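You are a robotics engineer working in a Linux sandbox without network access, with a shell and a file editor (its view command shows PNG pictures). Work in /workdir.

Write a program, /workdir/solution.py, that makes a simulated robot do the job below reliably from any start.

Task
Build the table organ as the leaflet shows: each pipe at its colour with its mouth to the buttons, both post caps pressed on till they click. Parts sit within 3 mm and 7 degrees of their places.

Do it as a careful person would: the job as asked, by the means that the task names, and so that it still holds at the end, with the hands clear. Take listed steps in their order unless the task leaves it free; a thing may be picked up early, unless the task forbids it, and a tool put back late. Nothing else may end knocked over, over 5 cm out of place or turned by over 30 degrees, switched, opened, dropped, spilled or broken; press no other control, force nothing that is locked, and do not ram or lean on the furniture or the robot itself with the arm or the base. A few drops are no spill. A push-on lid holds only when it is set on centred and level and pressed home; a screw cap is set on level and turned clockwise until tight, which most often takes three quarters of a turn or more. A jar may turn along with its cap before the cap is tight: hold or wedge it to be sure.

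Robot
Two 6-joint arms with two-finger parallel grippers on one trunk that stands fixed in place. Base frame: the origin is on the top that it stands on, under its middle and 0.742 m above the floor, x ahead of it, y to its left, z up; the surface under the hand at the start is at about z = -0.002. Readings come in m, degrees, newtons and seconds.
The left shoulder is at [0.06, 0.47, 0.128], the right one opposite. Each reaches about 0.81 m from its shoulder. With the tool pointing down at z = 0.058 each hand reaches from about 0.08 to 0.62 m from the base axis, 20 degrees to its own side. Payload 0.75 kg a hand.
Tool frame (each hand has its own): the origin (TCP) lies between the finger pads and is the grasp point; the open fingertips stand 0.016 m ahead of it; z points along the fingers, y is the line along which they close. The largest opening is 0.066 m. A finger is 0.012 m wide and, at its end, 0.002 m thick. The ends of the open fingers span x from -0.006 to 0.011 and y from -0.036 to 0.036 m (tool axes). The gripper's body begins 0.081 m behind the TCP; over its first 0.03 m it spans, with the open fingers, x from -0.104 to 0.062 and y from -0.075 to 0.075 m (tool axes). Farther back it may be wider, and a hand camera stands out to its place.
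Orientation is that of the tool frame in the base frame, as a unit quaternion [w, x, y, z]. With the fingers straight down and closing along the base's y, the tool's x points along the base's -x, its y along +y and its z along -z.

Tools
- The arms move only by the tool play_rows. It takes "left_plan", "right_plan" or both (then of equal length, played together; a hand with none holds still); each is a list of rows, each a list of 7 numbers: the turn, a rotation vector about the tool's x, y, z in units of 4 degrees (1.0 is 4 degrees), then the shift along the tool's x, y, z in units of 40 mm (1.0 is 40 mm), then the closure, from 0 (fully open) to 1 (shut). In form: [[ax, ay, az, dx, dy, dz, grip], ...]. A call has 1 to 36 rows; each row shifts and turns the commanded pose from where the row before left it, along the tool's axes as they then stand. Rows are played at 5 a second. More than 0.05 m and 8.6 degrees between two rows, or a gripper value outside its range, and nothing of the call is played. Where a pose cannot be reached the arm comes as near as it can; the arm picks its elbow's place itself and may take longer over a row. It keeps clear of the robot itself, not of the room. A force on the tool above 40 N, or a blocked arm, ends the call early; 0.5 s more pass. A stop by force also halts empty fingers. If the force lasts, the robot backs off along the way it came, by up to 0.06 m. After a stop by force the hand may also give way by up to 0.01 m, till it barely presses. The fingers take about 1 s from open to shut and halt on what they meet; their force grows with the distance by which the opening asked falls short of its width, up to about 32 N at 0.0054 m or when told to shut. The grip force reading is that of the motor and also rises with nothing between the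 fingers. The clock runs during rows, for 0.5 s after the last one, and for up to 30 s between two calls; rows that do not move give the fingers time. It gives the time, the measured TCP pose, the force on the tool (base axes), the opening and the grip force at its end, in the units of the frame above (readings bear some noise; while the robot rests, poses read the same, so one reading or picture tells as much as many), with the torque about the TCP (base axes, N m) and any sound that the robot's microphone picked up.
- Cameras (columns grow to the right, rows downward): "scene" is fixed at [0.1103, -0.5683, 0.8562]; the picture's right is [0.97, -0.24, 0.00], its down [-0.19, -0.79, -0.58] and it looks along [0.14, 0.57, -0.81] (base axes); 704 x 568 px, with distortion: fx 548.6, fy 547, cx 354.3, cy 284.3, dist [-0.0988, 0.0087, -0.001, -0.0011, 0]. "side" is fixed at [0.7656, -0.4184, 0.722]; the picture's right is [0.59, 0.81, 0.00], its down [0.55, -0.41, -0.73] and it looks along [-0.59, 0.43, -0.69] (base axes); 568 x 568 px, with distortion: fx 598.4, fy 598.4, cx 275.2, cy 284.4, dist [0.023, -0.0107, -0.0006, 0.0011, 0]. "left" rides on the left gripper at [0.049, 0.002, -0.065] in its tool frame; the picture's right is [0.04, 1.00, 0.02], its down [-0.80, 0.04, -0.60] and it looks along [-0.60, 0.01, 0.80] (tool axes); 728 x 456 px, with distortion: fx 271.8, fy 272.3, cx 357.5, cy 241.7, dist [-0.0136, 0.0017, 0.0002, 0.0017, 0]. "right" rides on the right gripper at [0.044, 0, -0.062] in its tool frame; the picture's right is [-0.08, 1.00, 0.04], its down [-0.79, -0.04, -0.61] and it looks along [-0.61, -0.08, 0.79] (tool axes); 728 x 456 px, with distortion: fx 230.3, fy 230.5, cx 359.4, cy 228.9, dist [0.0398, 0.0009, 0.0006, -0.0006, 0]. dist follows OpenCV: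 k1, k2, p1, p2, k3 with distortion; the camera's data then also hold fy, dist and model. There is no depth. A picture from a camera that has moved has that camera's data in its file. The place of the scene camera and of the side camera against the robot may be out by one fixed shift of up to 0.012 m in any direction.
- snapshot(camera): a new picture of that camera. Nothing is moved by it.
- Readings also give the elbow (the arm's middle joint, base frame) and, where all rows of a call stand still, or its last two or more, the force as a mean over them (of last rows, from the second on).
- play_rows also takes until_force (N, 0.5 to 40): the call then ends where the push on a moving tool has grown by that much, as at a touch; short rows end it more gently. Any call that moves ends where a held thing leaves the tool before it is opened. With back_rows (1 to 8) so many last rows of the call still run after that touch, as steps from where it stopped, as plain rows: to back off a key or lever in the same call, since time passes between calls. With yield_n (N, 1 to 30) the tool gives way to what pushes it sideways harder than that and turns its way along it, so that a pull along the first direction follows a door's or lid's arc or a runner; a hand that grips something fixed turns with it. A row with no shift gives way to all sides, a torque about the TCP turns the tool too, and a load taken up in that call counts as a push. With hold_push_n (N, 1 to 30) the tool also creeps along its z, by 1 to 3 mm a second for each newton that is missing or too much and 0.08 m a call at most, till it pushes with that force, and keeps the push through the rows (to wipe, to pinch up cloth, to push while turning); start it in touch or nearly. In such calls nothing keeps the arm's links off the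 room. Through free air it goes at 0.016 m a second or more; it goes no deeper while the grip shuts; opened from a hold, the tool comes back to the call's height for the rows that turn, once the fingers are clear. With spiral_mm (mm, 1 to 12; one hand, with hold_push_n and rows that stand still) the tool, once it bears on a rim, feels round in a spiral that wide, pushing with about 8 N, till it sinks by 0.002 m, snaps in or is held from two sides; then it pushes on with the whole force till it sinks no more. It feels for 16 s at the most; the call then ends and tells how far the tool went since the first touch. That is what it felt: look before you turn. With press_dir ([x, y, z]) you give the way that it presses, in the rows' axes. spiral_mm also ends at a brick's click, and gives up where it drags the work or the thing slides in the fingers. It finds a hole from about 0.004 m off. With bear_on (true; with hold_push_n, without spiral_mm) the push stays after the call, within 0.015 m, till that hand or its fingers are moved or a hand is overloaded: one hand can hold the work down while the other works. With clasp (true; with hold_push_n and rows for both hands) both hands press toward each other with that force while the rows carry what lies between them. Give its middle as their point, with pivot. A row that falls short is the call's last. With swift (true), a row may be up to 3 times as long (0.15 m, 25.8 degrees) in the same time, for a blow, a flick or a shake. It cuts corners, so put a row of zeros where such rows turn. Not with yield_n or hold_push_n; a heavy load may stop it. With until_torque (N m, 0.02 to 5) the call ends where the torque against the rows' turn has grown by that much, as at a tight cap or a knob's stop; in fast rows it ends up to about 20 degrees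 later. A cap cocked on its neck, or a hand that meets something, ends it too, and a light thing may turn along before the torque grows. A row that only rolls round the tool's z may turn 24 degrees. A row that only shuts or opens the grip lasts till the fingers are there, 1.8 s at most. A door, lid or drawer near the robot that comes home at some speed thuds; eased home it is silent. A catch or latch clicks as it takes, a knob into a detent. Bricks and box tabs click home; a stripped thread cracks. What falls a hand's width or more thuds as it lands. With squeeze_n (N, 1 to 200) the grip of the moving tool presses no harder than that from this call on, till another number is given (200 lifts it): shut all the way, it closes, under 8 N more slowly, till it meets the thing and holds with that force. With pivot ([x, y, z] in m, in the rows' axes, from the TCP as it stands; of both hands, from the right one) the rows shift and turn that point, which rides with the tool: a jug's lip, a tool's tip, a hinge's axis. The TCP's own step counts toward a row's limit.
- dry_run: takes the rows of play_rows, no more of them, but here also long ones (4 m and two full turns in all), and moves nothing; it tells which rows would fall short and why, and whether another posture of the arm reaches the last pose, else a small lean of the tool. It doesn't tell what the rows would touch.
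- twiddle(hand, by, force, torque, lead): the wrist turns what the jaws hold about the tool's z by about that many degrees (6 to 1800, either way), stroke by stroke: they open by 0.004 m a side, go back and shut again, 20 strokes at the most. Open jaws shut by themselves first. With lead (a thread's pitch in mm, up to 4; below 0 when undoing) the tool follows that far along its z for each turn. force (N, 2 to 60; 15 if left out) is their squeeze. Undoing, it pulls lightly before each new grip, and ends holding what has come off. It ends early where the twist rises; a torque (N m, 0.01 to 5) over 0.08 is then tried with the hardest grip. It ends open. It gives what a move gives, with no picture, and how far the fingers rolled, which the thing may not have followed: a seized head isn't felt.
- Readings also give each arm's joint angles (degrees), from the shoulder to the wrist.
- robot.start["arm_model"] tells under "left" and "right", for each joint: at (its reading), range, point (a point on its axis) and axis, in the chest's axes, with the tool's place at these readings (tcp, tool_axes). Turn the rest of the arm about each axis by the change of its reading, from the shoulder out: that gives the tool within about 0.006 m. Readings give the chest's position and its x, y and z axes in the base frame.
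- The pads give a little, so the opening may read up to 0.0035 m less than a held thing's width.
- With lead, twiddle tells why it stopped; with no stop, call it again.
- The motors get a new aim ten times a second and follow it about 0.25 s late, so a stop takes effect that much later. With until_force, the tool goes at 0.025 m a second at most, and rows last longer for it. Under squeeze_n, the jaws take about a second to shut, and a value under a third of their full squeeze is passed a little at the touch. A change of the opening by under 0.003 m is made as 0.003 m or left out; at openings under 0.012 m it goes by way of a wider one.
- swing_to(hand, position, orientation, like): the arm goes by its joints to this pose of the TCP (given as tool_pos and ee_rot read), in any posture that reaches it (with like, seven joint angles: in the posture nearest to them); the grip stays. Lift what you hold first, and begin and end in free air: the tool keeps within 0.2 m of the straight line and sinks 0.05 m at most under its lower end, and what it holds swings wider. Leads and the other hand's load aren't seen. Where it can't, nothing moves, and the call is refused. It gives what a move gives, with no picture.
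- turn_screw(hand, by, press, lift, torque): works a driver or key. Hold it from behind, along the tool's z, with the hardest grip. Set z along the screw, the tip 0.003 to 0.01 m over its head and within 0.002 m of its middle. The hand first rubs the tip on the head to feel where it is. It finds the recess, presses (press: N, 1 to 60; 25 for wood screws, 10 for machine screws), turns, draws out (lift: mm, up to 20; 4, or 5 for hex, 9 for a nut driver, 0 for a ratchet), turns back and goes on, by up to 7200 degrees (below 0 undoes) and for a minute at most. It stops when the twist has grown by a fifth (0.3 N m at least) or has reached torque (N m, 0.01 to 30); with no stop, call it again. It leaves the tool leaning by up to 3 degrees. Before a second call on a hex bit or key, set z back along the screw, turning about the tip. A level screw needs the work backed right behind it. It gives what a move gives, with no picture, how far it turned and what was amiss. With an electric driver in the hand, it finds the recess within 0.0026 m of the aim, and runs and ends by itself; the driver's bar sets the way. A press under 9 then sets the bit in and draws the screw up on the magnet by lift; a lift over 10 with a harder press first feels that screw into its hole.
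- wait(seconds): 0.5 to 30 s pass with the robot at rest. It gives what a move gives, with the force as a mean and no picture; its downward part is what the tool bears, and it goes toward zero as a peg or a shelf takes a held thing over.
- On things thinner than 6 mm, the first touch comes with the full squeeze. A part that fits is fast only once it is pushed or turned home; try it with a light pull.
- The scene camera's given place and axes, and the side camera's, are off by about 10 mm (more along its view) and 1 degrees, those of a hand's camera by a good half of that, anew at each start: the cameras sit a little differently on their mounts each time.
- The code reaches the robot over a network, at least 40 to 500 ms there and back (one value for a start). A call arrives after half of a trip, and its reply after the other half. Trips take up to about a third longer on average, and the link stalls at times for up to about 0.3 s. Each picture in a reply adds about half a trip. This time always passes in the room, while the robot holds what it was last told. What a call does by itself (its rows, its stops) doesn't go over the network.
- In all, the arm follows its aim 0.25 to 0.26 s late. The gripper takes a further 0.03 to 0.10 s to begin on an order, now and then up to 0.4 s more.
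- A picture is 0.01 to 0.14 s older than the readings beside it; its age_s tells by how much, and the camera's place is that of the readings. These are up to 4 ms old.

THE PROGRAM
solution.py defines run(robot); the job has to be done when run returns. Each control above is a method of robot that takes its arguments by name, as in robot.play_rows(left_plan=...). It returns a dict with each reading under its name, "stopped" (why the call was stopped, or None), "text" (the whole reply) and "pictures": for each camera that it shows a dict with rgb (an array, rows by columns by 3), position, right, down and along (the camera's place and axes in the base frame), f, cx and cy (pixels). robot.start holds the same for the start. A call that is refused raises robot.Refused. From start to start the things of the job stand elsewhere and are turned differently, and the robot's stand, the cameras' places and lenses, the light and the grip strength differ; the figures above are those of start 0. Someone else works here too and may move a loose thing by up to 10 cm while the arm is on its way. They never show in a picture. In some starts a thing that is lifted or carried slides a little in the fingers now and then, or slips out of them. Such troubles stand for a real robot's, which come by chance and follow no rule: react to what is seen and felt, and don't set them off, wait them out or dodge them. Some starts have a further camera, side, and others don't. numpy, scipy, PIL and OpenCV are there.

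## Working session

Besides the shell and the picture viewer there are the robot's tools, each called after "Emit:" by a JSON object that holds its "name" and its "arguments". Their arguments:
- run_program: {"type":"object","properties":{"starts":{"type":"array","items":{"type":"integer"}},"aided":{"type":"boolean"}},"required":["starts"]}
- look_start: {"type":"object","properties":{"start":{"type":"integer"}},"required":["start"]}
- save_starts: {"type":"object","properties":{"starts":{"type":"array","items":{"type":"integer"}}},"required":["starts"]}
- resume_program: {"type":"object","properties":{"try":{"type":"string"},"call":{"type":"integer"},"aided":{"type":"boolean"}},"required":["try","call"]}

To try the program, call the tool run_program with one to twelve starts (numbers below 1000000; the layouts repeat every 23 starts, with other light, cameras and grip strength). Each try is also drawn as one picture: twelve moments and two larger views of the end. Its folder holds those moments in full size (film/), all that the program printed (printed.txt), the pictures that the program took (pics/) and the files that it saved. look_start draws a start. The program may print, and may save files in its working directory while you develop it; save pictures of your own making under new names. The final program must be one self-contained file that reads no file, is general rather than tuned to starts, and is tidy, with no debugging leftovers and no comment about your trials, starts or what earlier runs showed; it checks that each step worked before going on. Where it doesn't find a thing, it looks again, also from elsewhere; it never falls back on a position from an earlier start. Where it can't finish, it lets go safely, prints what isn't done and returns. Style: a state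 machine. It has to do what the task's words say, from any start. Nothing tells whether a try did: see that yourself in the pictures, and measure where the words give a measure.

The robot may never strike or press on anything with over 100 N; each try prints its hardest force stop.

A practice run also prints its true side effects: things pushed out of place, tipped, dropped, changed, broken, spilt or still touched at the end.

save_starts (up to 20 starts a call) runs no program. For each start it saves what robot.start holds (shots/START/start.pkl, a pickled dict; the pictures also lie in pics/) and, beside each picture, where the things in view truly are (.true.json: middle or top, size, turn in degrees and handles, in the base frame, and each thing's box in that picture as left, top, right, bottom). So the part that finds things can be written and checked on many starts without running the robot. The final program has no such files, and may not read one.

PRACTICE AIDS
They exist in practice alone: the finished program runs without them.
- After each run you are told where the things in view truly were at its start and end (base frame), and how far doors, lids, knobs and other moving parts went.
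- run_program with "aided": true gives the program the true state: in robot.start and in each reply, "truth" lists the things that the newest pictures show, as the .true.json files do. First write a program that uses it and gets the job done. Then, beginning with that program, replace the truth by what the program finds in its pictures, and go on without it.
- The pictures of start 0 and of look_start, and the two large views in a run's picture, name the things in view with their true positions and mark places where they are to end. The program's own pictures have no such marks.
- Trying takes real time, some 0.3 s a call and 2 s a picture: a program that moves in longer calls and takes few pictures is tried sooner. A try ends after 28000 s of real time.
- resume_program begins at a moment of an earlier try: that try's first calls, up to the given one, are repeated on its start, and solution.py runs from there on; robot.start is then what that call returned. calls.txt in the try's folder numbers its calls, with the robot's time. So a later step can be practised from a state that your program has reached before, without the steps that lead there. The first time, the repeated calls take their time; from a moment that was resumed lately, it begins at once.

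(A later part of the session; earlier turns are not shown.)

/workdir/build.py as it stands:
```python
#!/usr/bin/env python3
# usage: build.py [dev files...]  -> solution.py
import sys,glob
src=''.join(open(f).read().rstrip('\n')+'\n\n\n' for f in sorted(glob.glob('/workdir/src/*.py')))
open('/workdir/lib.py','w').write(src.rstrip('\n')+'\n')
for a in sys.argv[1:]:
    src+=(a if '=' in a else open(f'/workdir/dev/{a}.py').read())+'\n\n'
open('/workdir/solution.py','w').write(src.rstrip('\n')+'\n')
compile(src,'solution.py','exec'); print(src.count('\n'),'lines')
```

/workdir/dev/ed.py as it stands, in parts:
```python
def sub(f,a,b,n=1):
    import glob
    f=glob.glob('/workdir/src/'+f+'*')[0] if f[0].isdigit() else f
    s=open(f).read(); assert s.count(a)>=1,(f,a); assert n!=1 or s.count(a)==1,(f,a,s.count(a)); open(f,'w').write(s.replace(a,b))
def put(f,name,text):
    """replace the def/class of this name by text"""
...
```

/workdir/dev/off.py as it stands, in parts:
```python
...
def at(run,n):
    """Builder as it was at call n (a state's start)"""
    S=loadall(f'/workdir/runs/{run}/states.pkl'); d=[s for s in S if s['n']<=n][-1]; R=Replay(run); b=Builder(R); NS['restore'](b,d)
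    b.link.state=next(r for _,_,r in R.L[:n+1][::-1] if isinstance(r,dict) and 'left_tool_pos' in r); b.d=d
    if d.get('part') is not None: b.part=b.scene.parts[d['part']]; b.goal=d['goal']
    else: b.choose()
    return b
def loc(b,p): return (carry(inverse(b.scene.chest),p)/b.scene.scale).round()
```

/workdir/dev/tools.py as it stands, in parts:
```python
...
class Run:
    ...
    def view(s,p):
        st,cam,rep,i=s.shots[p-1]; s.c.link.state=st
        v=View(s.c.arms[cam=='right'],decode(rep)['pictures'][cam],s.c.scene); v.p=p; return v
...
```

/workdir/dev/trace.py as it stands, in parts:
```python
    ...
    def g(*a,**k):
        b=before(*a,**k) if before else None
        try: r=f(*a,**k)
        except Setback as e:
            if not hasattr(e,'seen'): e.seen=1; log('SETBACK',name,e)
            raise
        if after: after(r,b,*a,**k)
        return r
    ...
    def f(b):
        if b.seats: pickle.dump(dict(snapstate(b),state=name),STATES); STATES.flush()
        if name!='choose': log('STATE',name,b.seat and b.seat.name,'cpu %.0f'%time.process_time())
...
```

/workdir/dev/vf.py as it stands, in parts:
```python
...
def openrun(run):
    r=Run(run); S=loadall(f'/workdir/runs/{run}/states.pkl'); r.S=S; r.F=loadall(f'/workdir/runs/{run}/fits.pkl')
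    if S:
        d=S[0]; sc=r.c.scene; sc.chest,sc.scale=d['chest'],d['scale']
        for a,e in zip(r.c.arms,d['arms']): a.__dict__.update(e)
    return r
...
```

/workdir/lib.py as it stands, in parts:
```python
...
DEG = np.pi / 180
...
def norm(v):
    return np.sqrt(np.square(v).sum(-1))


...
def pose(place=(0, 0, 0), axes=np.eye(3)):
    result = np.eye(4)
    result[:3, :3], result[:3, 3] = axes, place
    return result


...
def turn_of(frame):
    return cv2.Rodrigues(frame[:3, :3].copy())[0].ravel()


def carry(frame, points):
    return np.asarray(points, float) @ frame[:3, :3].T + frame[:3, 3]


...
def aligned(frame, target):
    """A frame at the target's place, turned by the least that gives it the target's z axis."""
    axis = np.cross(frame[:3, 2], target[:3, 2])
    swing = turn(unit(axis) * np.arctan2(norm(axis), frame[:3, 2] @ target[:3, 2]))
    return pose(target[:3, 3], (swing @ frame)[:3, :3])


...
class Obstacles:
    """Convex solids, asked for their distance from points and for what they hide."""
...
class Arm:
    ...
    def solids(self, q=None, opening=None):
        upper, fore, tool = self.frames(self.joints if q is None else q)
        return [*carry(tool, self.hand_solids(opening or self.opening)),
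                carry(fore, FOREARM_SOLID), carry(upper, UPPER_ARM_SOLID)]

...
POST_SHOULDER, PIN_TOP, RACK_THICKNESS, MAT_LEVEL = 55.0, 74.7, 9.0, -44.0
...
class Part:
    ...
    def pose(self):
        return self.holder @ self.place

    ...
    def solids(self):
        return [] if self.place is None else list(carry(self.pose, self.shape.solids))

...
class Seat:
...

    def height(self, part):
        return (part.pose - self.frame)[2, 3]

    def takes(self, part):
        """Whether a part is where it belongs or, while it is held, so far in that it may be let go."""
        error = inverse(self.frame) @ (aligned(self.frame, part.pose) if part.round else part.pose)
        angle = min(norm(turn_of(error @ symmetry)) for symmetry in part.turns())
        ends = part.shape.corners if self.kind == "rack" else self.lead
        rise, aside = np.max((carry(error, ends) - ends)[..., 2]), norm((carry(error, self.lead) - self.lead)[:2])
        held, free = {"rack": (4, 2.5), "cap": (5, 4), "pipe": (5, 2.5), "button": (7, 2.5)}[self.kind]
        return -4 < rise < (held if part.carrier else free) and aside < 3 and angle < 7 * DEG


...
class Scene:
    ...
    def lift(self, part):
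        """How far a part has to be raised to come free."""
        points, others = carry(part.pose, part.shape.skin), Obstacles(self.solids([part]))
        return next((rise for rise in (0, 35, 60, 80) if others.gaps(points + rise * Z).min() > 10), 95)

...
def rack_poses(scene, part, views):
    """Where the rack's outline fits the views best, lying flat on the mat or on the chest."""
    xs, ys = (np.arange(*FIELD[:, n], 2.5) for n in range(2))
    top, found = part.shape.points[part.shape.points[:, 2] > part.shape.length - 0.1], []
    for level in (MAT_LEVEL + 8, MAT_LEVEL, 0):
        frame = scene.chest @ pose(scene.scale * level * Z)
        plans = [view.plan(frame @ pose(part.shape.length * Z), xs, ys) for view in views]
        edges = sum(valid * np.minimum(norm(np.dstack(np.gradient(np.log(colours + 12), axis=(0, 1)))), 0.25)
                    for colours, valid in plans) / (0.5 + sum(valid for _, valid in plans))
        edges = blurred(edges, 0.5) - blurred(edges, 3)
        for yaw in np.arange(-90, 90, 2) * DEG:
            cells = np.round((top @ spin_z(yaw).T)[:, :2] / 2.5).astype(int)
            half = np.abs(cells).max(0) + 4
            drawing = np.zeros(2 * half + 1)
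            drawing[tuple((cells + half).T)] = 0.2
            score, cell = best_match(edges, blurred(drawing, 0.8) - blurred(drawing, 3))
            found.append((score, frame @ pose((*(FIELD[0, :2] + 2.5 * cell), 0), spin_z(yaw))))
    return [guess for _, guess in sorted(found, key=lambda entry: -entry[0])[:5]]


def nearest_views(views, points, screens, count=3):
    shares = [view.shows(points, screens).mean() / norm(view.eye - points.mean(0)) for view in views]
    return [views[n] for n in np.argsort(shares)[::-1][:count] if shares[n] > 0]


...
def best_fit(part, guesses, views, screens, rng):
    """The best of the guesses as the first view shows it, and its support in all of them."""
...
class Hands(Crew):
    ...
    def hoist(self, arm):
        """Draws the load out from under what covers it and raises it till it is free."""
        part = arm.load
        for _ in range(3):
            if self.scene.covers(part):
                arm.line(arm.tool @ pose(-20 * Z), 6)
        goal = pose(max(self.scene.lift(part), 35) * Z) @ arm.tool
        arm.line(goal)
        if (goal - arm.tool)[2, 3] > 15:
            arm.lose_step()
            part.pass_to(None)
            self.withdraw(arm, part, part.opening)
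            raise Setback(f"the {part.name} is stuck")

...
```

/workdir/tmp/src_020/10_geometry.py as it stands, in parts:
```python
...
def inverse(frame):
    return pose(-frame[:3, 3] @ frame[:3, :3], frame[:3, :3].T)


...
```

```bash
cd /workdir && cat src/90_job.py; ./sb 025_start63 | head -30
```

```text
# ---------------------------------------------------------------- the job, as a state machine

class Builder(Hands):
    """Each state does one step, checks it, and returns the state that follows."""

    PATIENCE = 60  # steps after which a seat is put off, and after as many again given up
    MOST_SETBACKS = 150

    def __init__(self, robot):
        super().__init__(robot)
        self.seats, self.seat, self.part = [], None, None
        self.goal = self.taker = self.last_seen = None
        self.setbacks = self.fumbles = self.reviews = 0

    def work(self):
        state = self.calibrate
        while state:
            try:
                state = state()
            except (Setback, ValueError, cv2.error) as setback:
                print("Setback:", setback)
                self.setbacks += 1
                state = self.recover if self.setbacks < (self.MOST_SETBACKS + 10 if self.seats else 4) else self.finish

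    def calibrate(self):
        scene = self.scene
        for arm in self.arms:
            self.park(scene.other(arm))
            if not self.find_chest(arm):
                raise Setback("the wind chest was not found")
            self.study_chest(arm, 5, (220, 270))
            self.study_chest(arm, 6, (140, 190))
        scene.furnish()
        self.seats, self.last_seen = kit_seats(scene, self.calibration.order), scene.at(0, 0, 0)
        return self.survey

    def survey(self):
        """Looks over the work place for all the parts, from more stations if some are missing."""
        scene, views = self.scene, []
        for stations, arms, lying in ((self.STATIONS[:5], self.arms[::-1], ["cap"]),
                                      (self.STATIONS[5:], self.arms, ["pipe", "cap"])):
            if all(part.place is not None for part in scene.parts):
                break
            for arm in arms:
                self.park(scene.other(arm))
                views += [view for station in stations for view in self.scan(arm, station)]
            for kinds, upright in ((["rack", "pipe", "button"], True), (lying, False)):
                for part in scene.parts:
                    if part.place is None and part.kind in kinds:
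                        self.spot(part, views, upright)
        scene.tick_off_pockets()
        return self.choose

    def choose(self):
        """Takes the next seat that is not done and the part for it."""
        seats = self.seats if self.seats[0].part else self.seats[:1]
        waiting = [seat for seat in seats
                   if not seat.done and seat.steps < 2 * self.PATIENCE and self.setbacks < self.MOST_SETBACKS]
        seat = min(waiting, key=lambda seat: seat.steps // self.PATIENCE, default=None)
        if self.part and self.part.carrier:
            return self.plan if seat is self.seat and self.fumbles < 3 else self.put_aside
        if not seat:
            return self.review
        loose = [part for part in self.scene.parts if not part.seat and seat.suits(part)]
        self.seat, self.part = seat, seat.part or min(loose, key=seat.remoteness)
        self.last_seen = seat.store if self.part.hinge is None else self.last_seen
        seat.steps += 1
        return self.press_home if seat.part else self.find if self.part.place is None else self.pick

    def find(self):
        self.seat.steps += 6
        self.search(self.part, self.last_seen, elsewhere=False)
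        self.scene.tick_off_pockets()
        return self.choose

    def doubt(self):
        """Looks for the part elsewhere, since what cannot be had may only look like it."""
        self.lose(self.part)
        self.search(self.part, self.last_seen, elsewhere=True)
        return self.choose

    def lose(self, part):
        self.last_seen = carry(part.pose, part.badge) if part.round else part.middle
        part.pass_to(None)
        part.place, part.tried = None, []

    def pick(self):
        part = self.part
        self.seek_mouth(part, 0.35)
        if part.round:
            part.pose = levelled(part.pose, self.scene.chest)
        for part.slack in SLACKS:
            with suppress(NoWay):
                grasp, before = Planner(self.scene, part, self.seat).chain()[0][0], part.pose
                break
        else:
            self.seat.steps += 8
            raise NoWay(f"the {part.name} cannot be taken where it is")
        part.tried.append(before @ grasp.tool)
        if not self.confirm(part, self.approach(grasp, part)):
            raise Setback(f"the {part.name} was not seen in its place")
        change = twist_of(inverse(before @ grasp.tool) @ part.pose @ grasp.tool)
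        if norm(change[:3]) > 12 or norm(change[3:]) > 15 * DEG:
            part.tried.pop()
            return self.choose
        self.take(grasp, part)
        self.fumbles = 0
        self.hoist(grasp.arm)
        return self.plan

    def plan(self):
        """Decides from how the part lies in the fingers whether it can be set or needs another grasp."""
        part = self.part
        self.seat.steps += 1
        self.view_in_hand(part)
        part.heed_votes()
        planner = Planner(self.scene, part, self.seat)
        (held, _), *onward = planner.chain()
        if not onward:
            self.goal = planner.setting(held)[1]
            return self.present
        self.taker, change = onward[0]
        self.goal = change(held, self.taker)[1]
        return self.hand_over if change == planner.meeting else self.lay_down

    def tool_for(self, height):
        """The tool pose that brings the part this high over its goal."""
        return pose(height * Z) @ self.goal @ inverse(self.part.place)

    def hand_over(self):
        part, giver = self.part, self.part.carrier
        self.go(giver, giver.posture(self.tool_for(0)))
        self.view_in_hand(part)
        fit = self.sight(part, self.approach(self.taker, part), part.pose @ self.taker.tool, leeway(3, 1.5))
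        if fit.support > 0.4:
            part.pose = fit.pose
        self.take(self.taker, part)
        self.withdraw(giver, part, part.opening)
        return self.choose

    def put_aside(self):
        self.goal = Planner(self.scene, self.part, self.seat).leaving()
        return self.lay_down

    def lay_down(self):
        part, arm = self.part, self.part.carrier
        self.go(arm, arm.posture(self.tool_for(35)))
        arm.line(self.tool_for(9), 8)
        arm.line(self.tool_for(-2), 4, free=False)
        part.pass_to(None)
        part.pose = self.goal
        self.withdraw(arm, part, part.opening)
        return self.choose

    def present(self):
        """Holds the part over its seat and brings the other hand's camera to watch."""
        part, seat, arm = self.part, self.seat, self.part.carrier
        self.go(arm, arm.posture(self.tool_for(seat.clear)))
        tools = [self.tool_for(0) @ pose(-30 * Z), self.tool_for(0), self.tool_for(seat.entry)]
        avoid = [solid for tool in tools for solid in arm.solids(arm.posture(tool), part.opening)]
        self.view_in_hand(part, seat.landmark)
        if self.seek_mouth(part, 1.0):
            return self.choose
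        for view in self.watch(self.scene.other(arm), seat, part, avoid):
            self.measure(part, view, seat.landmark)
        if norm((part.pose - seat.frame)[:2, 3]) > 7:
            arm.line(self.tool_for(seat.clear), 6)
        return self.lower

    def lower(self):
        """Lines the part up and feels it into its seat; where it stops short, it is set straight."""
        part, seat, arm = self.part, self.seat, self.part.carrier
        planned = self.tool_for(0)
        for _ in range(4):
            seat.steps += 1
            if norm(twist_of(inverse(planned) @ self.tool_for(0)) / leeway(14, 12)) > 1:
                raise Setback(f"the {part.name} has shifted in the fingers")
            if seat.height(part) > seat.entry - 4 or part.kind != "pipe":
                arm.line(self.tool_for(seat.entry + 11), 6)
                self.gauge(part, seat)
                heights = seat.entry + np.array([6, 2.5, -3])
            else:
                heights = seat.height(part) + np.array([6, 2, -3])
            for height in heights:
                arm.line(self.tool_for(height), 2, free=height > seat.entry)
            clicked = arm.feel()
            seat.home = clicked or part.kind != "cap"
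            self.gauge(part, seat)
            if clicked or seat.takes(part):
                return self.release
        raise Setback(f"the {part.name} did not go in")

    def release(self):
        part, arm = self.part, self.part.carrier
        part.pass_to(None)
        self.withdraw(arm, part, part.ajar)
        return self.inspect

    def inspect(self):
        part, seat = self.part, self.seat
        views = [self.snap(arm) for arm in self.arms]
        self.follow_board(views)
        if not self.verify(seat, part, views):
            raise Setback(f"the {part.name} does not sit in its place")
        part.seat, seat.part = seat, part
        return self.choose

    def press_home(self):
        """Presses a cap down with the shut fingertips till it clicks."""
        seat = self.seat
        seat.steps += 10
        touch = Planner(self.scene, seat.part, seat).pressing(self.rng)
        fit = self.sight(seat.landmark, self.approach(touch, seat.part), seat.frame, leeway(2.5, 0.5))
        above, near, on_top = touch.way_in(fit.motion @ seat.frame)
        touch.arm.set_fingers(0)
        touch.arm.line(near, 8)
        touch.arm.line(pose(-Z) @ on_top, 3, free=False)
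        seat.home = touch.arm.press(34)
        touch.arm.line(above)
        if not seat.home:
            raise Setback(f"the {seat.name} did not click")
        return self.choose

    def recover(self):
        """Frees the hands after a setback and makes sure where the board and the part are."""
        self.link.call("wait", seconds=1.0)
        part, seat = self.part, self.seat
        if not part:
            return self.survey if self.seats else self.calibrate
        seat.steps += 2
        self.fumbles += 1
        slipped = part.carrier and not self.holds(part.carrier, part)
        if slipped:
            self.lose(part)
        self.back_off(part.opening)
        self.check_board()
        if slipped and norm((self.last_seen - seat.frame[:3, 3])[:2]) < 10:
            part.pose = seat.frame
            return self.inspect
        if part.place is not None and not part.carrier and not part.seat:
            if part.round and self.fumbles == 4:
                return self.doubt
            if not self.still_there(part):
                self.lose(part)
        return self.find if part.place is None and seat.steps < self.PATIENCE else self.choose

    def review(self):
        """Looks whether pipes and buttons still sit in their places."""
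        self.reviews += 1
        for arm in self.arms if self.reviews < 3 else ():
            self.park(self.scene.other(arm))
            views = [view for station in self.FRONT_STATIONS for view in self.scan(arm, station)]
            for seat in self.seats[3:]:
                if seat.part and self.free_arm(seat.frame[:3, 3]) is arm:
                    part = seat.part
                    part.votes = part.votes.clip(-6, 0.5)
                    if not self.verify(seat, part, views):
                        self.seat, self.part, seat.part, part.seat = seat, part, None, None
                        raise Setback(f"the {part.name} does not sit as it should")
        return self.finish

    def finish(self):
        for arm in self.arms:
            with suppress(Setback):
                self.park(arm)
        undone = [seat.name for seat in self.seats if not seat.done] if self.seats else ["all"]
        print("Not done: " + ", ".join(undone) if undone else "The organ is built.")


def run(robot):
    Builder(robot).work()
== 025_start63 1756 4500.9 cpu 1234.44 
150   SETBACK lower the dark rack has shifted in the fingers
313   SETBACK find the dark rack was not found
465   SETBACK find the dark rack was not found
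615   SETBACK find the dark rack was not found
765   SETBACK find the dark rack was not found
927   SETBACK find the dark rack was not found
1077   SETBACK find the dark rack was not found
1233   SETBACK find the dark rack was not found
1319   SETBACK chain no way was found to bring the dark rack to its seat
1319   SETBACK chain no way was found to bring the dark rack to its seat
1319   SETBACK chain no way was found to bring the dark rack to its seat
1319   SETBACK pick the dark rack cannot be taken where it is
1472   SETBACK find the dark rack was not found
1625   SETBACK find the dark rack was not found
if   RuntimeError('time up')
RuntimeError:  
```

```bash
cd /workdir && ./lg 025_start63 118 175 "TEXT|travel" | head -90; ls runs/025_start63 | head -20; ls runs/025_start63/film | head -20
```

```text
119 p37 confirm True [0.1 -1.1 -0.2] [-0.0 0.1 -0.0] [-167.2 -0.2 -37.1]
120 p37 line l 19 err(tool) [-1.5 -0.9 0.2 0.2 -0.4 -0.6]
121 p37 line l 11 err(tool) [0.3 0.7 -0.2 -0.1 -0.1 0.1]
122 p37 grip l 43.30
123 p37 line l 35 err(tool) [1.3 -0.2 2.0 -0.0 0.4 0.2]
123 p37 STATE plan rack cpu 38
124 p38 sight dark rack l 38 0.8 270 [-0.4 0.0 0.2 -0.2 0.0 0.0]
124 p38 chain l(h4 p20 a-90)
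124 p38 STATE present rack cpu 38
127 p39 sight brown chest l 39 0.8 84 [-0.3 -0.1 0.2 0.0 0.1 -0.0]
127 p39 sight dark rack l 39 0.8 270 [0.1 0.1 -0.1 0.2 -0.1 0.0]
127 p39 measure own [0.1 0.7 25.3 0.0 0. -0.0] d [0.0 0.0 -0.0] doubt 0.78
130 p40 sight brown chest r 40 0.8 461 [-0.0 0.2 0.0 -0.0 0.0 0.1]
130 p40 sight dark rack r 40 0.9 128 [0.1 0.3 -0.0 -0.8 0.0 0.1]
130 p40 measure r [0.1 0.8 25.1 -0.1 0.0 0.0] d [0.5 0.0 0.1] doubt 0.54
130 p40 STATE lower rack cpu 39
131 p40 line l 14 err(tool) [0.5 0.9 0.8 -0.3 -0. -0.2]
132 p41 sight brown chest l 41 0.8 75 [-0. 0.2 -0.3 0.0 0.0 -0.1]
132 p41 sight dark rack l 41 0.8 271 [-0.2 -0.1 0.5 0.1 0.0 0.2]
132 p41 measure own [0.9 -0.2 9.6 -0.1 -0.0 0.0] d [-0. -0.0 -0.0] doubt 0.66
133 p42 sight brown chest r 42 0.8 461 [-0.0 0.3 0.1 0.0 0.0 0.1]
133 p42 sight dark rack r 42 0.8 426 [0.5 0.4 -0.4 0.0 -0.0 -0.2]
133 p42 measure r [0.9 0.3 9.9 -0.0 0.0 0.1] d [0.4 0.0 -0.0] doubt 0.46
134 p42 line l 4 err(tool) [0.6 -0.6 0.6 0.2 -0.0 0.0]
135 p42 line l 3 err(tool) [0.3 -0.3 -0.3 0.2 0.0 -0.0]
136 p42 line l 6 err(tool) [-1.6 0.2 -2. -0.0 -0.2 0.0]
137 p42 STOPPED play_rows stopped in row 3 (left hand): it sank and bears again, or is held from two sides; the commanded pose is now the measured one
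138 p42 feel moved [-0.9 0.7 -15.2] False
139 p43 sight brown chest l 43 0.8 97 [-0.4 0.0 0.3 -0. 0.1 -0.0]
139 p43 sight dark rack l 43 0.7 267 [-0.1 0.4 -0.0 -0.0 1.3 -0.2]
139 p43 measure own [-0.2 -0.0 -15.7 0.2 -1.3 -0.] d [0.0 -0.0 0.0] doubt 0.50
140 p44 sight brown chest r 44 0.8 354 [-0.1 0.4 0.1 0.0 0. 0.1]
140 p44 sight dark rack r 44 0.9 403 [0.0 0.1 -0.0 -0.0 0.1 -0.0]
140 p44 measure r [-0.2 0. -15.6 0.2 -1.3 0.0] d [0.1 0.0 -0.0] doubt 0.25
141 p44 line l 27 err(tool) [6.6 -2.9 11.6 0.6 1.5 -0.2]
142 p45 sight brown chest l 45 0.8 67 [2.9 -1.1 -0.8 0.3 0.1 0.2]
142 p45 sight dark rack l 45 0.8 267 [-3.0 0.9 1.3 -0.2 4.9 -0.4]
142 p45 measure own [-2.2 -0.3 -2.3 0.6 -6.4 0.5] d [0.0 -0.1 -0.] doubt 0.60
143 p46 sight brown chest r 46 0.8 376 [3.0 -0.8 -1.0 0.2 0.0 0.5]
143 p46 sight dark rack r 46 0.9 410 [0.1 0.5 0.5 0.2 0.0 -0.1]
143 p46 measure r [-2.1 -0.4 -2.8 0.9 -6.4 0.6] d [0.3 0.0 -0.1] doubt 0.42
144 p46 line l 9 err(tool) [3.3 -1.9 6.8 0.2 0.8 0.0]
145 p46 line l 5 err(tool) [1.9 -1.4 3.1 0.5 0.5 0.0]
146 p46 line l 2 err(tool) [0.0 -0.6 -2. 0.2 0.0 0.5]
147 p46 STOPPED play_rows stopped in row 3 (left hand): it sank and bears again, or is held from two sides; the commanded pose is now the measured one
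148 p46 feel moved [5.5 -1.2 -7.5] False
149 p47 sight brown chest l 47 0.7 108 [1.8 -1.0 -0.8 0.1 0.1 0.0]
149 p47 sight dark rack l 47 0.8 272 [1.2 -0.2 -0.5 1.7 8.4 2.]
149 p47 measure own [4.7 -0.4 -8.6 -1.1 -4.1 -1.9] d [0.0 0.0 0.0] doubt 0.61
150 p48 sight brown chest r 48 0.8 359 [1.9 -0.6 -1.0 0.1 0.0 0.2]
150 p48 sight dark rack r 48 0.9 381 [0.3 0.2 0.3 0.1 -0. -0.1]
150 p48 measure r [4.7 -0.3 -9.0 -0.9 -4.0 -1.9] d [0.2 0.0 -0.1] doubt 0.36
150 p48 SETBACK lower the dark rack has shifted in the fingers
150 p48 STATE recover rack cpu 42
152 p48 line l 35 err(tool) [15.5 -2.6 14.2 0.9 2.8 0.1]
155 p48 line l 28 err(tool) [-1.7 -0.5 -2.2 -0.2 -0.4 0.1]
158 p49 sight brown chest r 49 0.8 507 [-0.6 0.5 -0.0 -0.0 -0.2 -0.7]
158 p49 sight brown chest r 49 0.2 583 [-1.1 0.0 1.8 -0.1 0.0 -0.4]
158 p49 board [-17.7 8.9 0. 0. 0. 10.]
158 p49 sight brown chest r 49 0.8 513 [-0.6 0.5 -0.0 -0.0 -0.2 -0.7]
158 p49 board [-0.5 0.4 0. 0. 0. -0.6]
162 p50 confirm False [0. 0. 0.] [0. 0. 0.] [2.6 6.7 80.2]
165 p51 confirm False [0. 0. 0.] [0. 0. 0.] [2.6 6.7 80.2]
165 p51 STATE find rack cpu 43
173 p53 spot dark rack True NO
173 p53 spot dark rack False NO
calls.pkl
calls.txt
film
film.png
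fits.pkl
log.txt
pics
printed.txt
solution.py
states.pkl
00_0s.png
01_88s.png
02_200s.png
03_418s.png
04_820s.png
05_1128s.png
06_1544s.png
07_2117s.png
08_2908s.png
09_3396s.png
10_3974s.png
11_4501s.png
```

```bash
cd /workdir && python3 build.py rec trace "TMAX=4500" && ./py dev/vf.py 025_start63 3 560 43:f 44:f 46:f 48:f 49:f 50:f
```

```text
2543 lines
```

View /workdir/tmp/m.png

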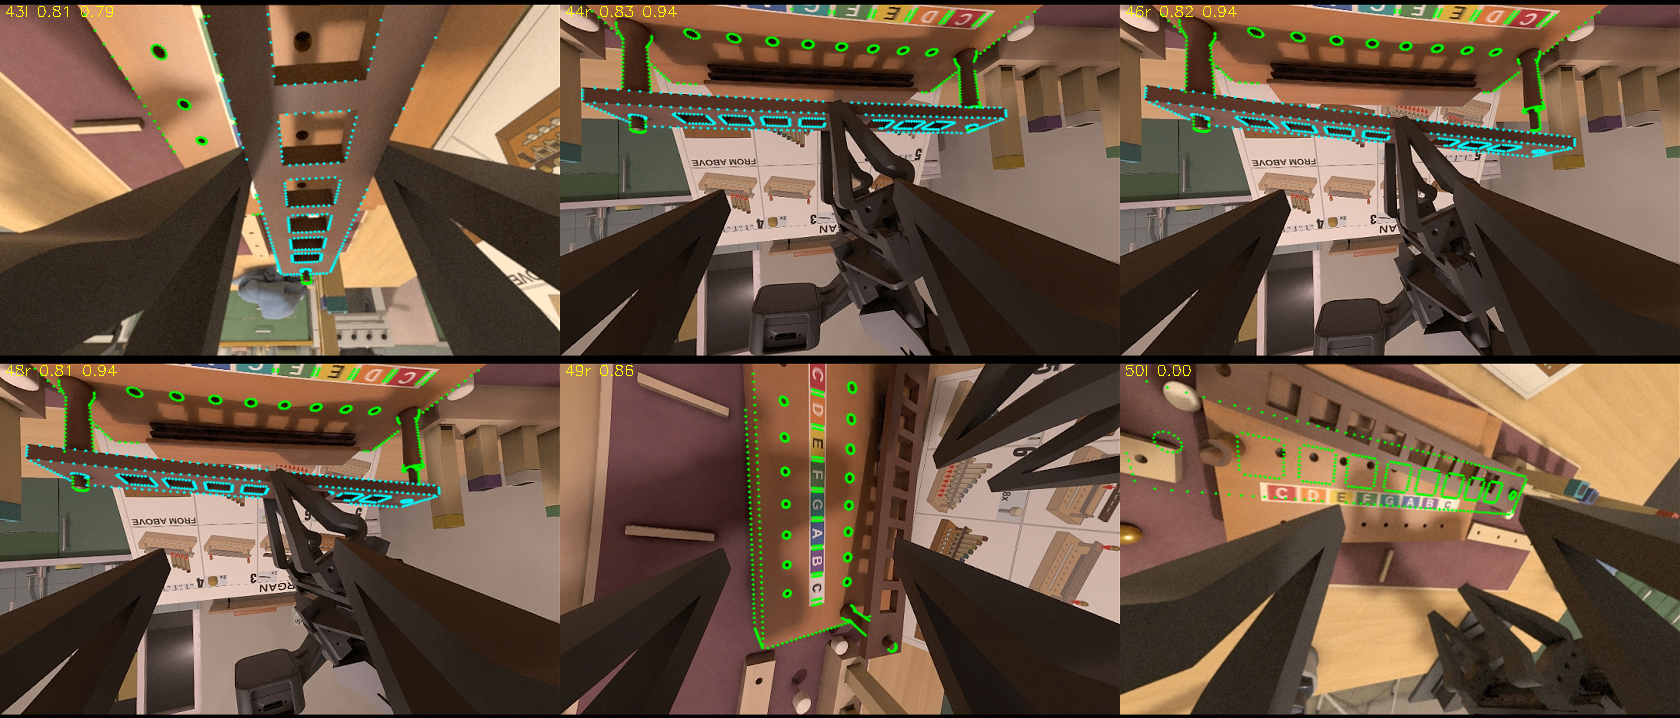

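```bash
cd /workdir && for r in runs/0{1,2}*_start*; do f=$r/log.txt; [ -f $f ] || continue; awk -v r=$(basename $r) '/STATE lower rack/{on=1} /STATE (release|recover)/{on=0} on&&/feel moved/{n++; w=2} on&&w&&/measure/{w--; if(w==0){gsub(/ +/," "); print r, n, $0}}' $f; done | sed -E 's/ d \[.*//' | cut -c1-110 | awk '{$3="";$4="";$5="";$6="";print}' | tail -75
```

```text
016_start9 1     l [ -0.07 -0.37 -18.83 -0.39 -0.04 0.22]
018_start0 1     l [ 1.54 0.09 -8.59 0.65 -4.11 -0.73]
018_start0 2     l [ 0.21 0.07 -18.14 0.24 0. 0.15]
018_start1 1     l [ 0.1 -0.22 -19.2 -0.73 -0.02 -0.04]
018_start10 1     l [ -0.09 -0.45 -18.93 0.05 0.01 0.18]
018_start15 1     l [ -0.1 -0.83 -18.08 0.02 -0.08 0.29]
018_start19 1     l [ -0.1 -0.04 -18.69 -0.47 0.08 -0.13]
018_start2 1     r [-8.73 -0.08 -8.93 0.23 4.01 -4.04]
018_start2 2     r [ 0.38 -0.63 -19.01 -0. -0.08 -0.05]
018_start3 1     r [ -0.16 0.43 -18.61 -0.95 -0.17 -0.05]
018_start4 1     l [ -0.17 0.3 -18.49 -0.05 0.03 0.1 ]
018_start5 1     l [ 0.72 12.58 0.53 -0.64 0.01 -2.48]
018_start5 2     l [ 0.44 0.05 -10.3 0.07 0.12 0.03]
018_start5 3     l [ -0.44 -0.38 -19.42 -0.32 0.09 -0.04]
018_start6 1     r [ -0.27 0.41 -18.9 -1.65 -0.05 0.03]
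018_start7 1     r [ 0.14 -0.57 -19.44 0.16 -0.05 -0.17]
018_start8 1     r [ 0.07 -0.33 -14.08 -0.24 -1.9 0.17]
018_start8 2     r [ -0.45 0.09 -18.62 -0.51 0.03 0. ]
019_start0 1     l [ -0.51 0.13 -18.11 0.15 -0.09 -0.08]
019_start11 1     l [ -0.44 0.58 -18.47 -0.05 0.08 -0.02]
019_start2 1     r [ 0.33 -0.63 -18.43 -0.09 -0.33 -0.03]
019_start4 1     l [ 0.16 -0.21 -18.44 0.06 -0.01 -0.03]
019_start6 1     r [ -0.15 -0.53 -18.96 1.12 -0.05 -0.17]
019_start7 1     r [ -0.03 -0.65 -19.31 0.73 -0.1 -0.14]
019_start8 1     r [ -0.23 -0.28 -17.71 -0.93 0.47 -0.07]
019_start9 1     l [ -0.19 -0.44 -18.91 0.32 -0.04 0.24]
020_start12 1     r [ 0.14 -0.11 -7.69 -0.28 -0.3 -0.05]
020_start12 2     r [ 0.12 -0.55 -18.79 -0.33 -0.1 0.18]
020_start13 1     r [ 0.65 -0.42 -18.84 0.58 -0.11 -0.03]
020_start14 1     l [ 0.37 0.52 -18.85 -0.13 0.11 0.02]
020_start16 1     l [ 0.28 0.21 -19.32 -0.32 0.02 0.15]
020_start17 1     r [ -0.01 -0.32 -19.35 1.04 -0.01 -0.09]
020_start18 1     l [ -0.09 0.6 -18.39 0.29 0.04 0.19]
021_start12 1     r [ -0.29 -0.56 -18.52 -1.5 -0.09 0.02]
021_start13 1     r [ -0.29 0.16 -18.67 -0.39 -0.14 0.03]
021_start14 1     l [ -0.27 0.52 -19.06 0.18 -0.03 -0.16]
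021_start17 1     r [ -0.08 -0.25 -19.39 0.74 -0.05 -0.14]
021_start18 1     l [ 0.02 0.48 -18.34 -0.55 -0.05 0.18]
022_start24 1     l [ -0.13 0.55 -19.38 -0.77 -0.01 0.07]
022_start26 1     r [ 0.47 -0.45 -17.13 -0.39 -0.83 0. ]
022_start28 1     l [ -0.09 -0.32 -19.17 -0.87 0.05 0.21]
022_start33 1     l [ -0.22 -0.38 -18.68 1.29 -0.12 0.19]
022_start35 1     r [ -0.01 0.45 -18.86 -0.3 -0.07 -0.25]
022_start37 1     l [ 0.54 -0.35 -6.71 0.41 0.59 0.01]
022_start37 2     l [ -0.3 0.28 -18.93 0.33 -0.02 -0.04]
022_start38 1     l [ 0.33 0.3 -17.75 -0.1 -0.27 0.09]
022_start40 1     r [ 0.38 -0.61 -19.66 -0.05 -0.11 0.04]
022_start41 1     l [ -0.07 -0.47 -18.33 -0.56 0. 0.17]
022_start42 1     l [-2.38 -0.21 -8.83 -0.25 -4.08 0.89]
022_start42 2     l [ 0.18 0.11 -18.66 0.3 0.09 0.03]
023_start26 1     r [ 0.41 0.44 -18.47 0.11 -0.17 -0.12]
023_start29 1     r [ -0.04 -0.56 -19.04 0.91 -0.09 -0.16]
023_start41 1     l [ 0.06 -0.41 -18.42 0.32 0. 0.19]
023_start47 1     l [ 0.36 0.5 -19.26 0.43 0.04 -0.03]
023_start49 1     r [ -0.12 -0.09 -18.84 -0.21 -0.12 0.22]
023_start51 1     l [ -0.18 -0.42 -19.29 -0.37 -0.01 0.04]
023_start57 1     l [ 0.15 0.26 -18.56 0.13 -0.08 0.17]
023_start64 1     l [ 0.05 -0.45 -18.43 0.02 0.01 0.2 ]
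024_start29 1     r [ 0.12 0.37 -19.14 0.22 -0.08 -0.15]
024_start31 1     r [ -0.13 0.46 -18.62 0.47 0.01 -0.2 ]
024_start48 1     r [ -0.11 0.23 -18.84 -0.29 -0.06 -0.1 ]
025_start46 1     l [ 0.06 0.56 -6.62 -0.08 0.4 0.03]
025_start46 2     l [ -0.5 -0.39 -18.3 -0.03 0.02 0.02]
025_start50 1     r [ -0.2 0.3 -18.47 -0.32 -0.09 -0.04]
025_start53 1     r [ 0.15 -0.64 -19.44 0.31 -0.11 -0.14]
025_start54 1     r [ -0.34 0.18 -17.66 1.61 -0.41 0.02]
025_start55 1     l [ 0.37 -0.24 -18.9 -0.07 0.06 -0.06]
025_start56 1     l [ 0.11 -0.29 -18.82 -0.61 0.07 -0.01]
025_start58 1     r [ 0.39 -0.43 -18.37 0.11 0.04 0.06]
025_start59 1     r [ -0.19 0.41 -18.76 -0.67 -0.01 -0.02]
025_start60 1     l [ 0.4 -0.69 -18.15 -0.82 0.14 -0.03]
025_start61 1     l [ -0.06 -0.21 -17.26 0.27 -0. 0.05]
025_start62 1     l [ -0.19 0.14 -18.65 0.39 0.18 0.08]
025_start63 1     r [ -0.26 0. -15.64 0.21 -1.39 0.03]
025_start63 2     r [ 4.77 -0.36 -9.02 -0.97 -4.07 -1.95]
```

```bash
cd /workdir && for r in runs/0{1,2}*_start*; do f=$r/log.txt; [ -f $f ] || continue; if ! grep -q DROP $f; then n=$(grep -E "STOPPED.*(slip|left the)" $f | wc -l); if [ $n -gt 0 ]; then awk -v r=$(basename $r) '/STATE/{s=$5" "$6" "$7} /STOPPED.*(slip|left the)/{print r, $1, s}' $f; fi; fi; done | head -60; cat dev/drop.py 2>/dev/null | head -50; ls dev
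```

```text
018_start0 563 pick right cap
022_start37 688 pick white pipe
024_start29 153 pick left cap
025_start53 222 pick left cap
025_start54 381 hand_over red pipe
# practice only: lets go of carried parts at random moments to exercise the recovery states
_main=main
def main(robot):
    rng=np.random.default_rng(int(abs(robot.start['left_tool_pos'][0])*1e4)+globals().get('SEED',0))
    span_={'rack':35,'cap':70,'pipe':420,'button':300}
    due={k:sorted(rng.integers(2,span_[k]*globals().get('SPAN',1),DROPS.count(k[0]))) for k in span_}; count=dict.fromkeys(span_,0); arms={}
    init=Arm.__init__
    def init2(s,link,side): init(s,link,side); arms[side]=s
    Arm.__init__=init2
    call=Link.call
    def call2(s,control,**k):
        if control=='play_rows' and len(k)==1:
            (key,rows),=k.items(); arm=arms[key[:-5]]; p=arm.load
            if p and rows[0][6]==1 and np.abs(np.array(rows)[:,:6]).max()>0:
                n=due[p.kind][0]-count[p.kind] if due[p.kind] else 99; count[p.kind]+=len(rows)
                if n<len(rows):
                    due[p.kind].pop(0); g=1-(p.shape.width+4)/66
                    call(s,control,**{key:rows[:max(n,1)]})
                    log('DROP',p.name,'at',carry(inverse(B[0].scene.chest),p.middle)/B[0].scene.scale,p.pose[:3,2])
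                    call(s,control,**{key:[[0]*6+[g]]*3}); call(s,control,**{key:[[0]*6+[1]]*2})
                    return 'the held thing left the tool'
        return call(s,control,**k)
    Link.call=call2
    B=[]; wrap(Builder,'work',before=B.append)
    _main(robot)
cat.py
cf.py
d1.py
d2.py
d3.py
d4.py
d5.py
drift.py
drop.py
ed.py
ins.py
lin.py
mock.py
off.py
rec.py
res.py
shift.py
sup.py
sv.py
sv2.py
sv3.py
sv4.py
tools.py
tr.py
trace.py
vf.py
wrongway.py
zoom.py
```

```bash
cd /workdir && ./lg 025_start63 1305 1322 "TEXT|travel" | head -20; cat dev/off.py dev/ed.py; grep -c "spot dark" runs/025_start63/log.txt;  grep "spot dark" runs/025_start63/log.txt | grep -v NO | head
```

```text
1307 p401 spot dark rack True [-104. -53. -44.] [-0.0 -0.0 1.] 
1310 p402 confirm False [0. 0. 0.] [0. 0. 0.] [-104.0 -53.4 -43.9]
1313 p403 confirm False [0. 0. 0.] [0. 0. 0.] [-104.0 -53.4 -43.9]
1313 p403 spot dark rack False NO
1316 p404 spot dark rack True NO
1316 p404 spot dark rack False [-98. 56. -37.] [0.0 0.0 1.] 
1319 p405 confirm True [20.9 6.2 4.0] [-1.2 1.9 -11.2] [-76.3 55.3 -32.5]
1319 p405 STATE pick rack cpu 930
1319 p405 SETBACK chain no way was found to bring the dark rack to its seat
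1319 p405 SETBACK chain no way was found to bring the dark rack to its seat
1319 p405 SETBACK chain no way was found to bring the dark rack to its seat
1319 p405 SETBACK pick the dark rack cannot be taken where it is
1319 p405 STATE recover rack cpu 930
from vf import *
def trace_ns():
    ns=dict(lib.__dict__); s=open('/workdir/dev/trace.py').read()
    exec(s[s.index('def tw'):s.index('FITS=')]+s[s.index('def restore'):s.index('def enter')],ns); return ns
NS=trace_ns(); gd=NS['gd']; tw=NS['tw']
def at(run,n):
    """Builder as it was at call n (a state's start)"""
    S=loadall(f'/workdir/runs/{run}/states.pkl'); d=[s for s in S if s['n']<=n][-1]; R=Replay(run); b=Builder(R); NS['restore'](b,d)
    b.link.state=next(r for _,_,r in R.L[:n+1][::-1] if isinstance(r,dict) and 'left_tool_pos' in r); b.d=d
    if d.get('part') is not None: b.part=b.scene.parts[d['part']]; b.goal=d['goal']
    else: b.choose()
    return b
def loc(b,p): return (carry(inverse(b.scene.chest),p)/b.scene.scale).round()
def sub(f,a,b,n=1):
    import glob
    f=glob.glob('/workdir/src/'+f+'*')[0] if f[0].isdigit() else f
    s=open(f).read(); assert s.count(a)>=1,(f,a); assert n!=1 or s.count(a)==1,(f,a,s.count(a)); open(f,'w').write(s.replace(a,b))
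def put(f,name,text):
    """replace the def/class of this name by text"""
    import glob,re
    f=glob.glob('/workdir/src/'+f+'*')[0] if f[0].isdigit() else f
    L=open(f).read().split('\n'); hits=[i for i,l in enumerate(L) if re.match(r'\s*(def|class) '+name+r'\b',l)]; assert len(hits)==1,(name,hits)
    i=hits[0]; ind=len(L[i])-len(L[i].lstrip()); j=i+1
    while j<len(L) and (not L[j].strip() or len(L[j])-len(L[j].lstrip())>ind): j+=1
    while not L[j-1].strip(): j-=1
    if not text:
        while L[i-1].strip().startswith('@'): i-=1
        while j<len(L)-1 and not L[j].strip(): j+=1
    open(f,'w').write('\n'.join(L[:i]+(text.strip('\n').split('\n') if text else [])+L[j:]))
909
 115  247.1 p36  spot dark rack True [-167.    1.  -37.] [ 0. -0.  1.] 
 781 2010.7 p239 spot dark rack False [ 98. -39. -33.] [0.04 0.12 0.99] 
 798 2053.0 p244 spot dark rack False [ -8. 320. -43.] [-0.02 -0.04  1.  ] 
1152 2993.0 p354 spot dark rack True [-98.  59. -31.] [0.04 0.15 0.99] 
1307 3405.8 p401 spot dark rack True [-104.  -53.  -44.] [-0.02 -0.09  1.  ] 
1316 3426.2 p404 spot dark rack False [-98.  56. -37.] [0.04 0.06 1.  ] 
1598 4120.4 p492 spot dark rack True [ 118. -135.  -32.] [ 0.06 -0.08  0.99] 
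1635 4195.9 p504 spot dark rack True [  79. -414.   -3.] [-0.07  0.1   0.99] 
```

```bash
cd /workdir && cat runs/02[0-5]*/log.txt | grep "sight dark rack" | awk '{print $9}' | sort -n | awk '{a[NR]=$1} END{for(i=0;i<=20;i++) printf "%s ", a[int(1+(NR-1)*i/20)]; print NR}'; cat dev/vf.py | head -40; sed -n 1,60p dev/sv2.py
```

```text
0.00 0.29 0.38 0.57 0.66 0.70 0.72 0.74 0.75 0.77 0.78 0.79 0.80 0.82 0.83 0.84 0.85 0.87 0.88 0.90 0.96 5214
# vf.py run cols size pics...   (pic or pic:half or pic:f for full)
from tools import *
def loadall(f):
    f=open(f,'rb'); out=[]
    try:
        while 1: out.append(pickle.load(f))
    except Exception: return out
def openrun(run):
    r=Run(run); S=loadall(f'/workdir/runs/{run}/states.pkl'); r.S=S; r.F=loadall(f'/workdir/runs/{run}/fits.pkl')
    if S:
        d=S[0]; sc=r.c.scene; sc.chest,sc.scale=d['chest'],d['scale']
        for a,e in zip(r.c.arms,d['arms']): a.__dict__.update(e)
    return r
if __name__=='__main__':
    r=openrun(sys.argv[1]); cols,size=int(sys.argv[2]),int(sys.argv[3]); sc=r.c.scene
    shapes={p.name:p.shape for p in kit_parts(sc.scale)}; shapes['chest chest']=shapes['brown chest']=chest_shape(sc.scale); ims=[];lab=[]
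    for a in sys.argv[4:]:
        p,_,h=a.partition(':'); p=int(p); v=r.view(p); last={}
        for f in r.F:
            if f[2]==p: last[f[1]]=f
        items=[(shapes[f[1]],f[3],Obstacles(f[5])) for f in last.values() if f[3] is not None]
        if h=='f' or not items: ims.append(draw(v,items,364,size,np.array([364,228]))[int(size*.18):int(size*.82)])
        else: ims.append(draw(v,items[::-1],float(h) if h else None,size))
        lab.append('%d%s '%(p,v.arm.side[0])+' '.join('%.2f'%f[4] for f in last.values()))
    mont(ims,'/workdir/tmp/m.png',cols,None,lab)
# survey replay: sv2.py runs...
from off import *
for run in sys.argv[1:]:
    r=openrun(run); b=at(run,r.S[0]['n']); sc=b.scene; first=r.S[0]['pics']; t=time.time()
    V=[r.view(k) for k in range(first+1,min(first+10,r.S[1]['pics'])+1)]
    for kinds,up in((("rack","pipe","button"),True),(("pipe","cap"),False)):
        for p in sc.parts:
            if p.place is None and p.kind in kinds: b.spot(p,V,up)
    out=[]; T=r.truth; unl=0
    for p in sc.parts:
        if p.place is None: out.append('MISSING '+p.name); continue
        if p.kind=='cap': out.append('cap%s'%loc(b,p.middle)[:2].astype(int)); continue
        d=min(norm((1e3*np.array(x['centre'])-p.middle)[:2]) for x in T if p.kind in x['name'].split()[-1] and (p.kind!='pipe' or p.colour in x['name']))
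        if d>10: out.append('%s%s'%(p.name if p.kind!='button' else 'b',loc(b,p.middle)[:2].astype(int)))
    print(run[9:],*out,flush=True)
```

```bash
cd /workdir && cat > tmp/e1.py <<'EOF'
from ed import *
put('30','height','''
    def height(self, part):
        """How far a part, or the higher end of the rack, is above its place."""
        ends = part.shape.corners if self.kind == "rack" else self.lead
        return np.max((carry(inverse(self.frame) @ part.pose, ends) - ends)[..., 2])
''')
sub('30','''        ends = part.shape.corners if self.kind == "rack" else self.lead
        rise, aside = np.max((carry(error, ends) - ends)[..., 2]), norm((carry(error, self.lead) - self.lead)[:2])
        held, free = {"rack": (4, 2.5), "cap": (5, 4), "pipe": (5, 2.5), "button": (7, 2.5)}[self.kind]
        return -4 < rise < (held if part.carrier else free) and aside < 3 and angle < 7 * DEG
''','''        aside = norm((carry(error, self.lead) - self.lead)[:2])
        held, free = {"rack": (7, 2.5), "cap": (5, 4), "pipe": (5, 2.5), "button": (7, 2.5)}[self.kind]
        return -4 < self.height(part) < (held if part.carrier else free) and aside < 3 and angle < 7 * DEG
''')
sub('90','''            if seat.height(part) > seat.entry - 4 or part.kind != "pipe":''','''            if part.round or seat.height(part) > seat.entry - 4:''')
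sub('90','''                heights = seat.height(part) + np.array([6, 2, -3])''','''                heights = seat.height(part) + np.array([6, 2, -3] if part.kind == "pipe" else [-5])''')
sub('80','''        goal = pose(max(self.scene.lift(part), 35) * Z) @ arm.tool
''','''        level = aligned(part.pose, pose(part.pose[:3, 3])) if part.kind == "rack" else part.pose
        goal = pose(max(self.scene.lift(part), 35) * Z) @ level @ inverse(part.place)
''')
sub('80','''"""Draws the load out from under what covers it and raises it till it is free."""''','''"""Draws the load out from under what covers it and raises it till it is free; a slanting rack would jam."""''')
sub('65','''    """Where the rack's outline fits the views best, lying flat on the mat or on the chest."""''','''    """Where the rack's outline fits the views best, lying flat on the mat, on the chest or on a post."""''')
sub('65','for level in (MAT_LEVEL + 8, MAT_LEVEL, 0):','for level in (MAT_LEVEL + 8, MAT_LEVEL, 0, POST_SHOULDER - 12, POST_SHOULDER + 4):')
EOF
./py tmp/e1.py && python3 build.py rec trace "TMAX=4500" && cat > tmp/t1.py <<'EOF'
from off import *
run='025_start63'; r=openrun(run); b=at(run,166); sc=b.scene; p=sc.parts[0]
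V=[]
for k in range(52,62):
    v=r.view(k); v.scene=sc; V.append(v)
    if len(V)<2: continue
    t=time.time(); screens=Obstacles(sc.solids([p])); G=rack_poses(sc,p,V)
    near=nearest_views(V,carry(G[0],p.shape.skin),screens); f,s=best_fit(p,G,near,screens,b.rng)
    print(k,[ (tuple(loc(b,g[:3,3]).astype(int)),int(turn_of(inverse(sc.chest)@g)[2]/DEG)) for g in G[:3]],'->',loc(b,f[:3,3]),(turn_of(inverse(sc.chest)@f)/DEG).round(1),round(s,2),round(time.time()-t,1))
EOF
./py tmp/t1.py 2>&1 | sed 's/np.int64//g'
```

```text
2545 lines
53 [(((20), (-30), (43)), -9), (((-68), (43), (0)), 0), (((-45), (13), (-36)), 0)] -> [ 19. -32.  43.] [ -6.7   1.3 -10.9] 0.72 1.2
54 [(((20), (-30), (43)), -9), (((-28), (13), (-36)), 0), (((20), (-20), (59)), -9)] -> [ 19. -32.  43.] [ -6.7   1.4 -10.9] 0.73 1.2
55 [(((-28), (13), (-36)), 0), (((20), (-30), (43)), -9), (((-111), (-269), (-44)), -9)] -> [30. 25. 36.] [ -6.8   0.7 -10.9] 0.82 1.1
56 [(((-28), (10), (-36)), 0), (((20), (-30), (43)), -9), (((-111), (-269), (-44)), -9)] -> [ 19. -32.  43.] [ -6.6   0.9 -10.9] 0.74 1.0
57 [(((-25), (10), (-36)), 0), (((-111), (-269), (-44)), -9), (((18), (-60), (43)), -3)] -> [35. 53. 33.] [ -6.4   1.2 -10.8] 0.85 1.1
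58 [(((25), (-3), (43)), -9), (((-111), (-269), (-44)), -9), (((18), (-60), (43)), -3)] -> [24. -4. 40.] [ -6.7   0.6 -10.9] 0.89 1.4
59 [(((25), (-3), (43)), -9), (((18), (-60), (43)), -3), (((-116), (-289), (-44)), -9)] -> [24. -4. 40.] [ -6.7   0.6 -10.9] 0.89 1.4
60 [(((25), (-3), (43)), -9), (((18), (-60), (43)), -3), (((-116), (-289), (-44)), -9)] -> [24. -4. 40.] [ -6.7   0.6 -10.9] 0.89 1.4
61 [(((25), (-3), (43)), -9), (((18), (-60), (43)), -3), (((-113), (-287), (-44)), -9)] -> [24. -4. 40.] [ -6.7   0.6 -10.9] 0.89 1.5
```

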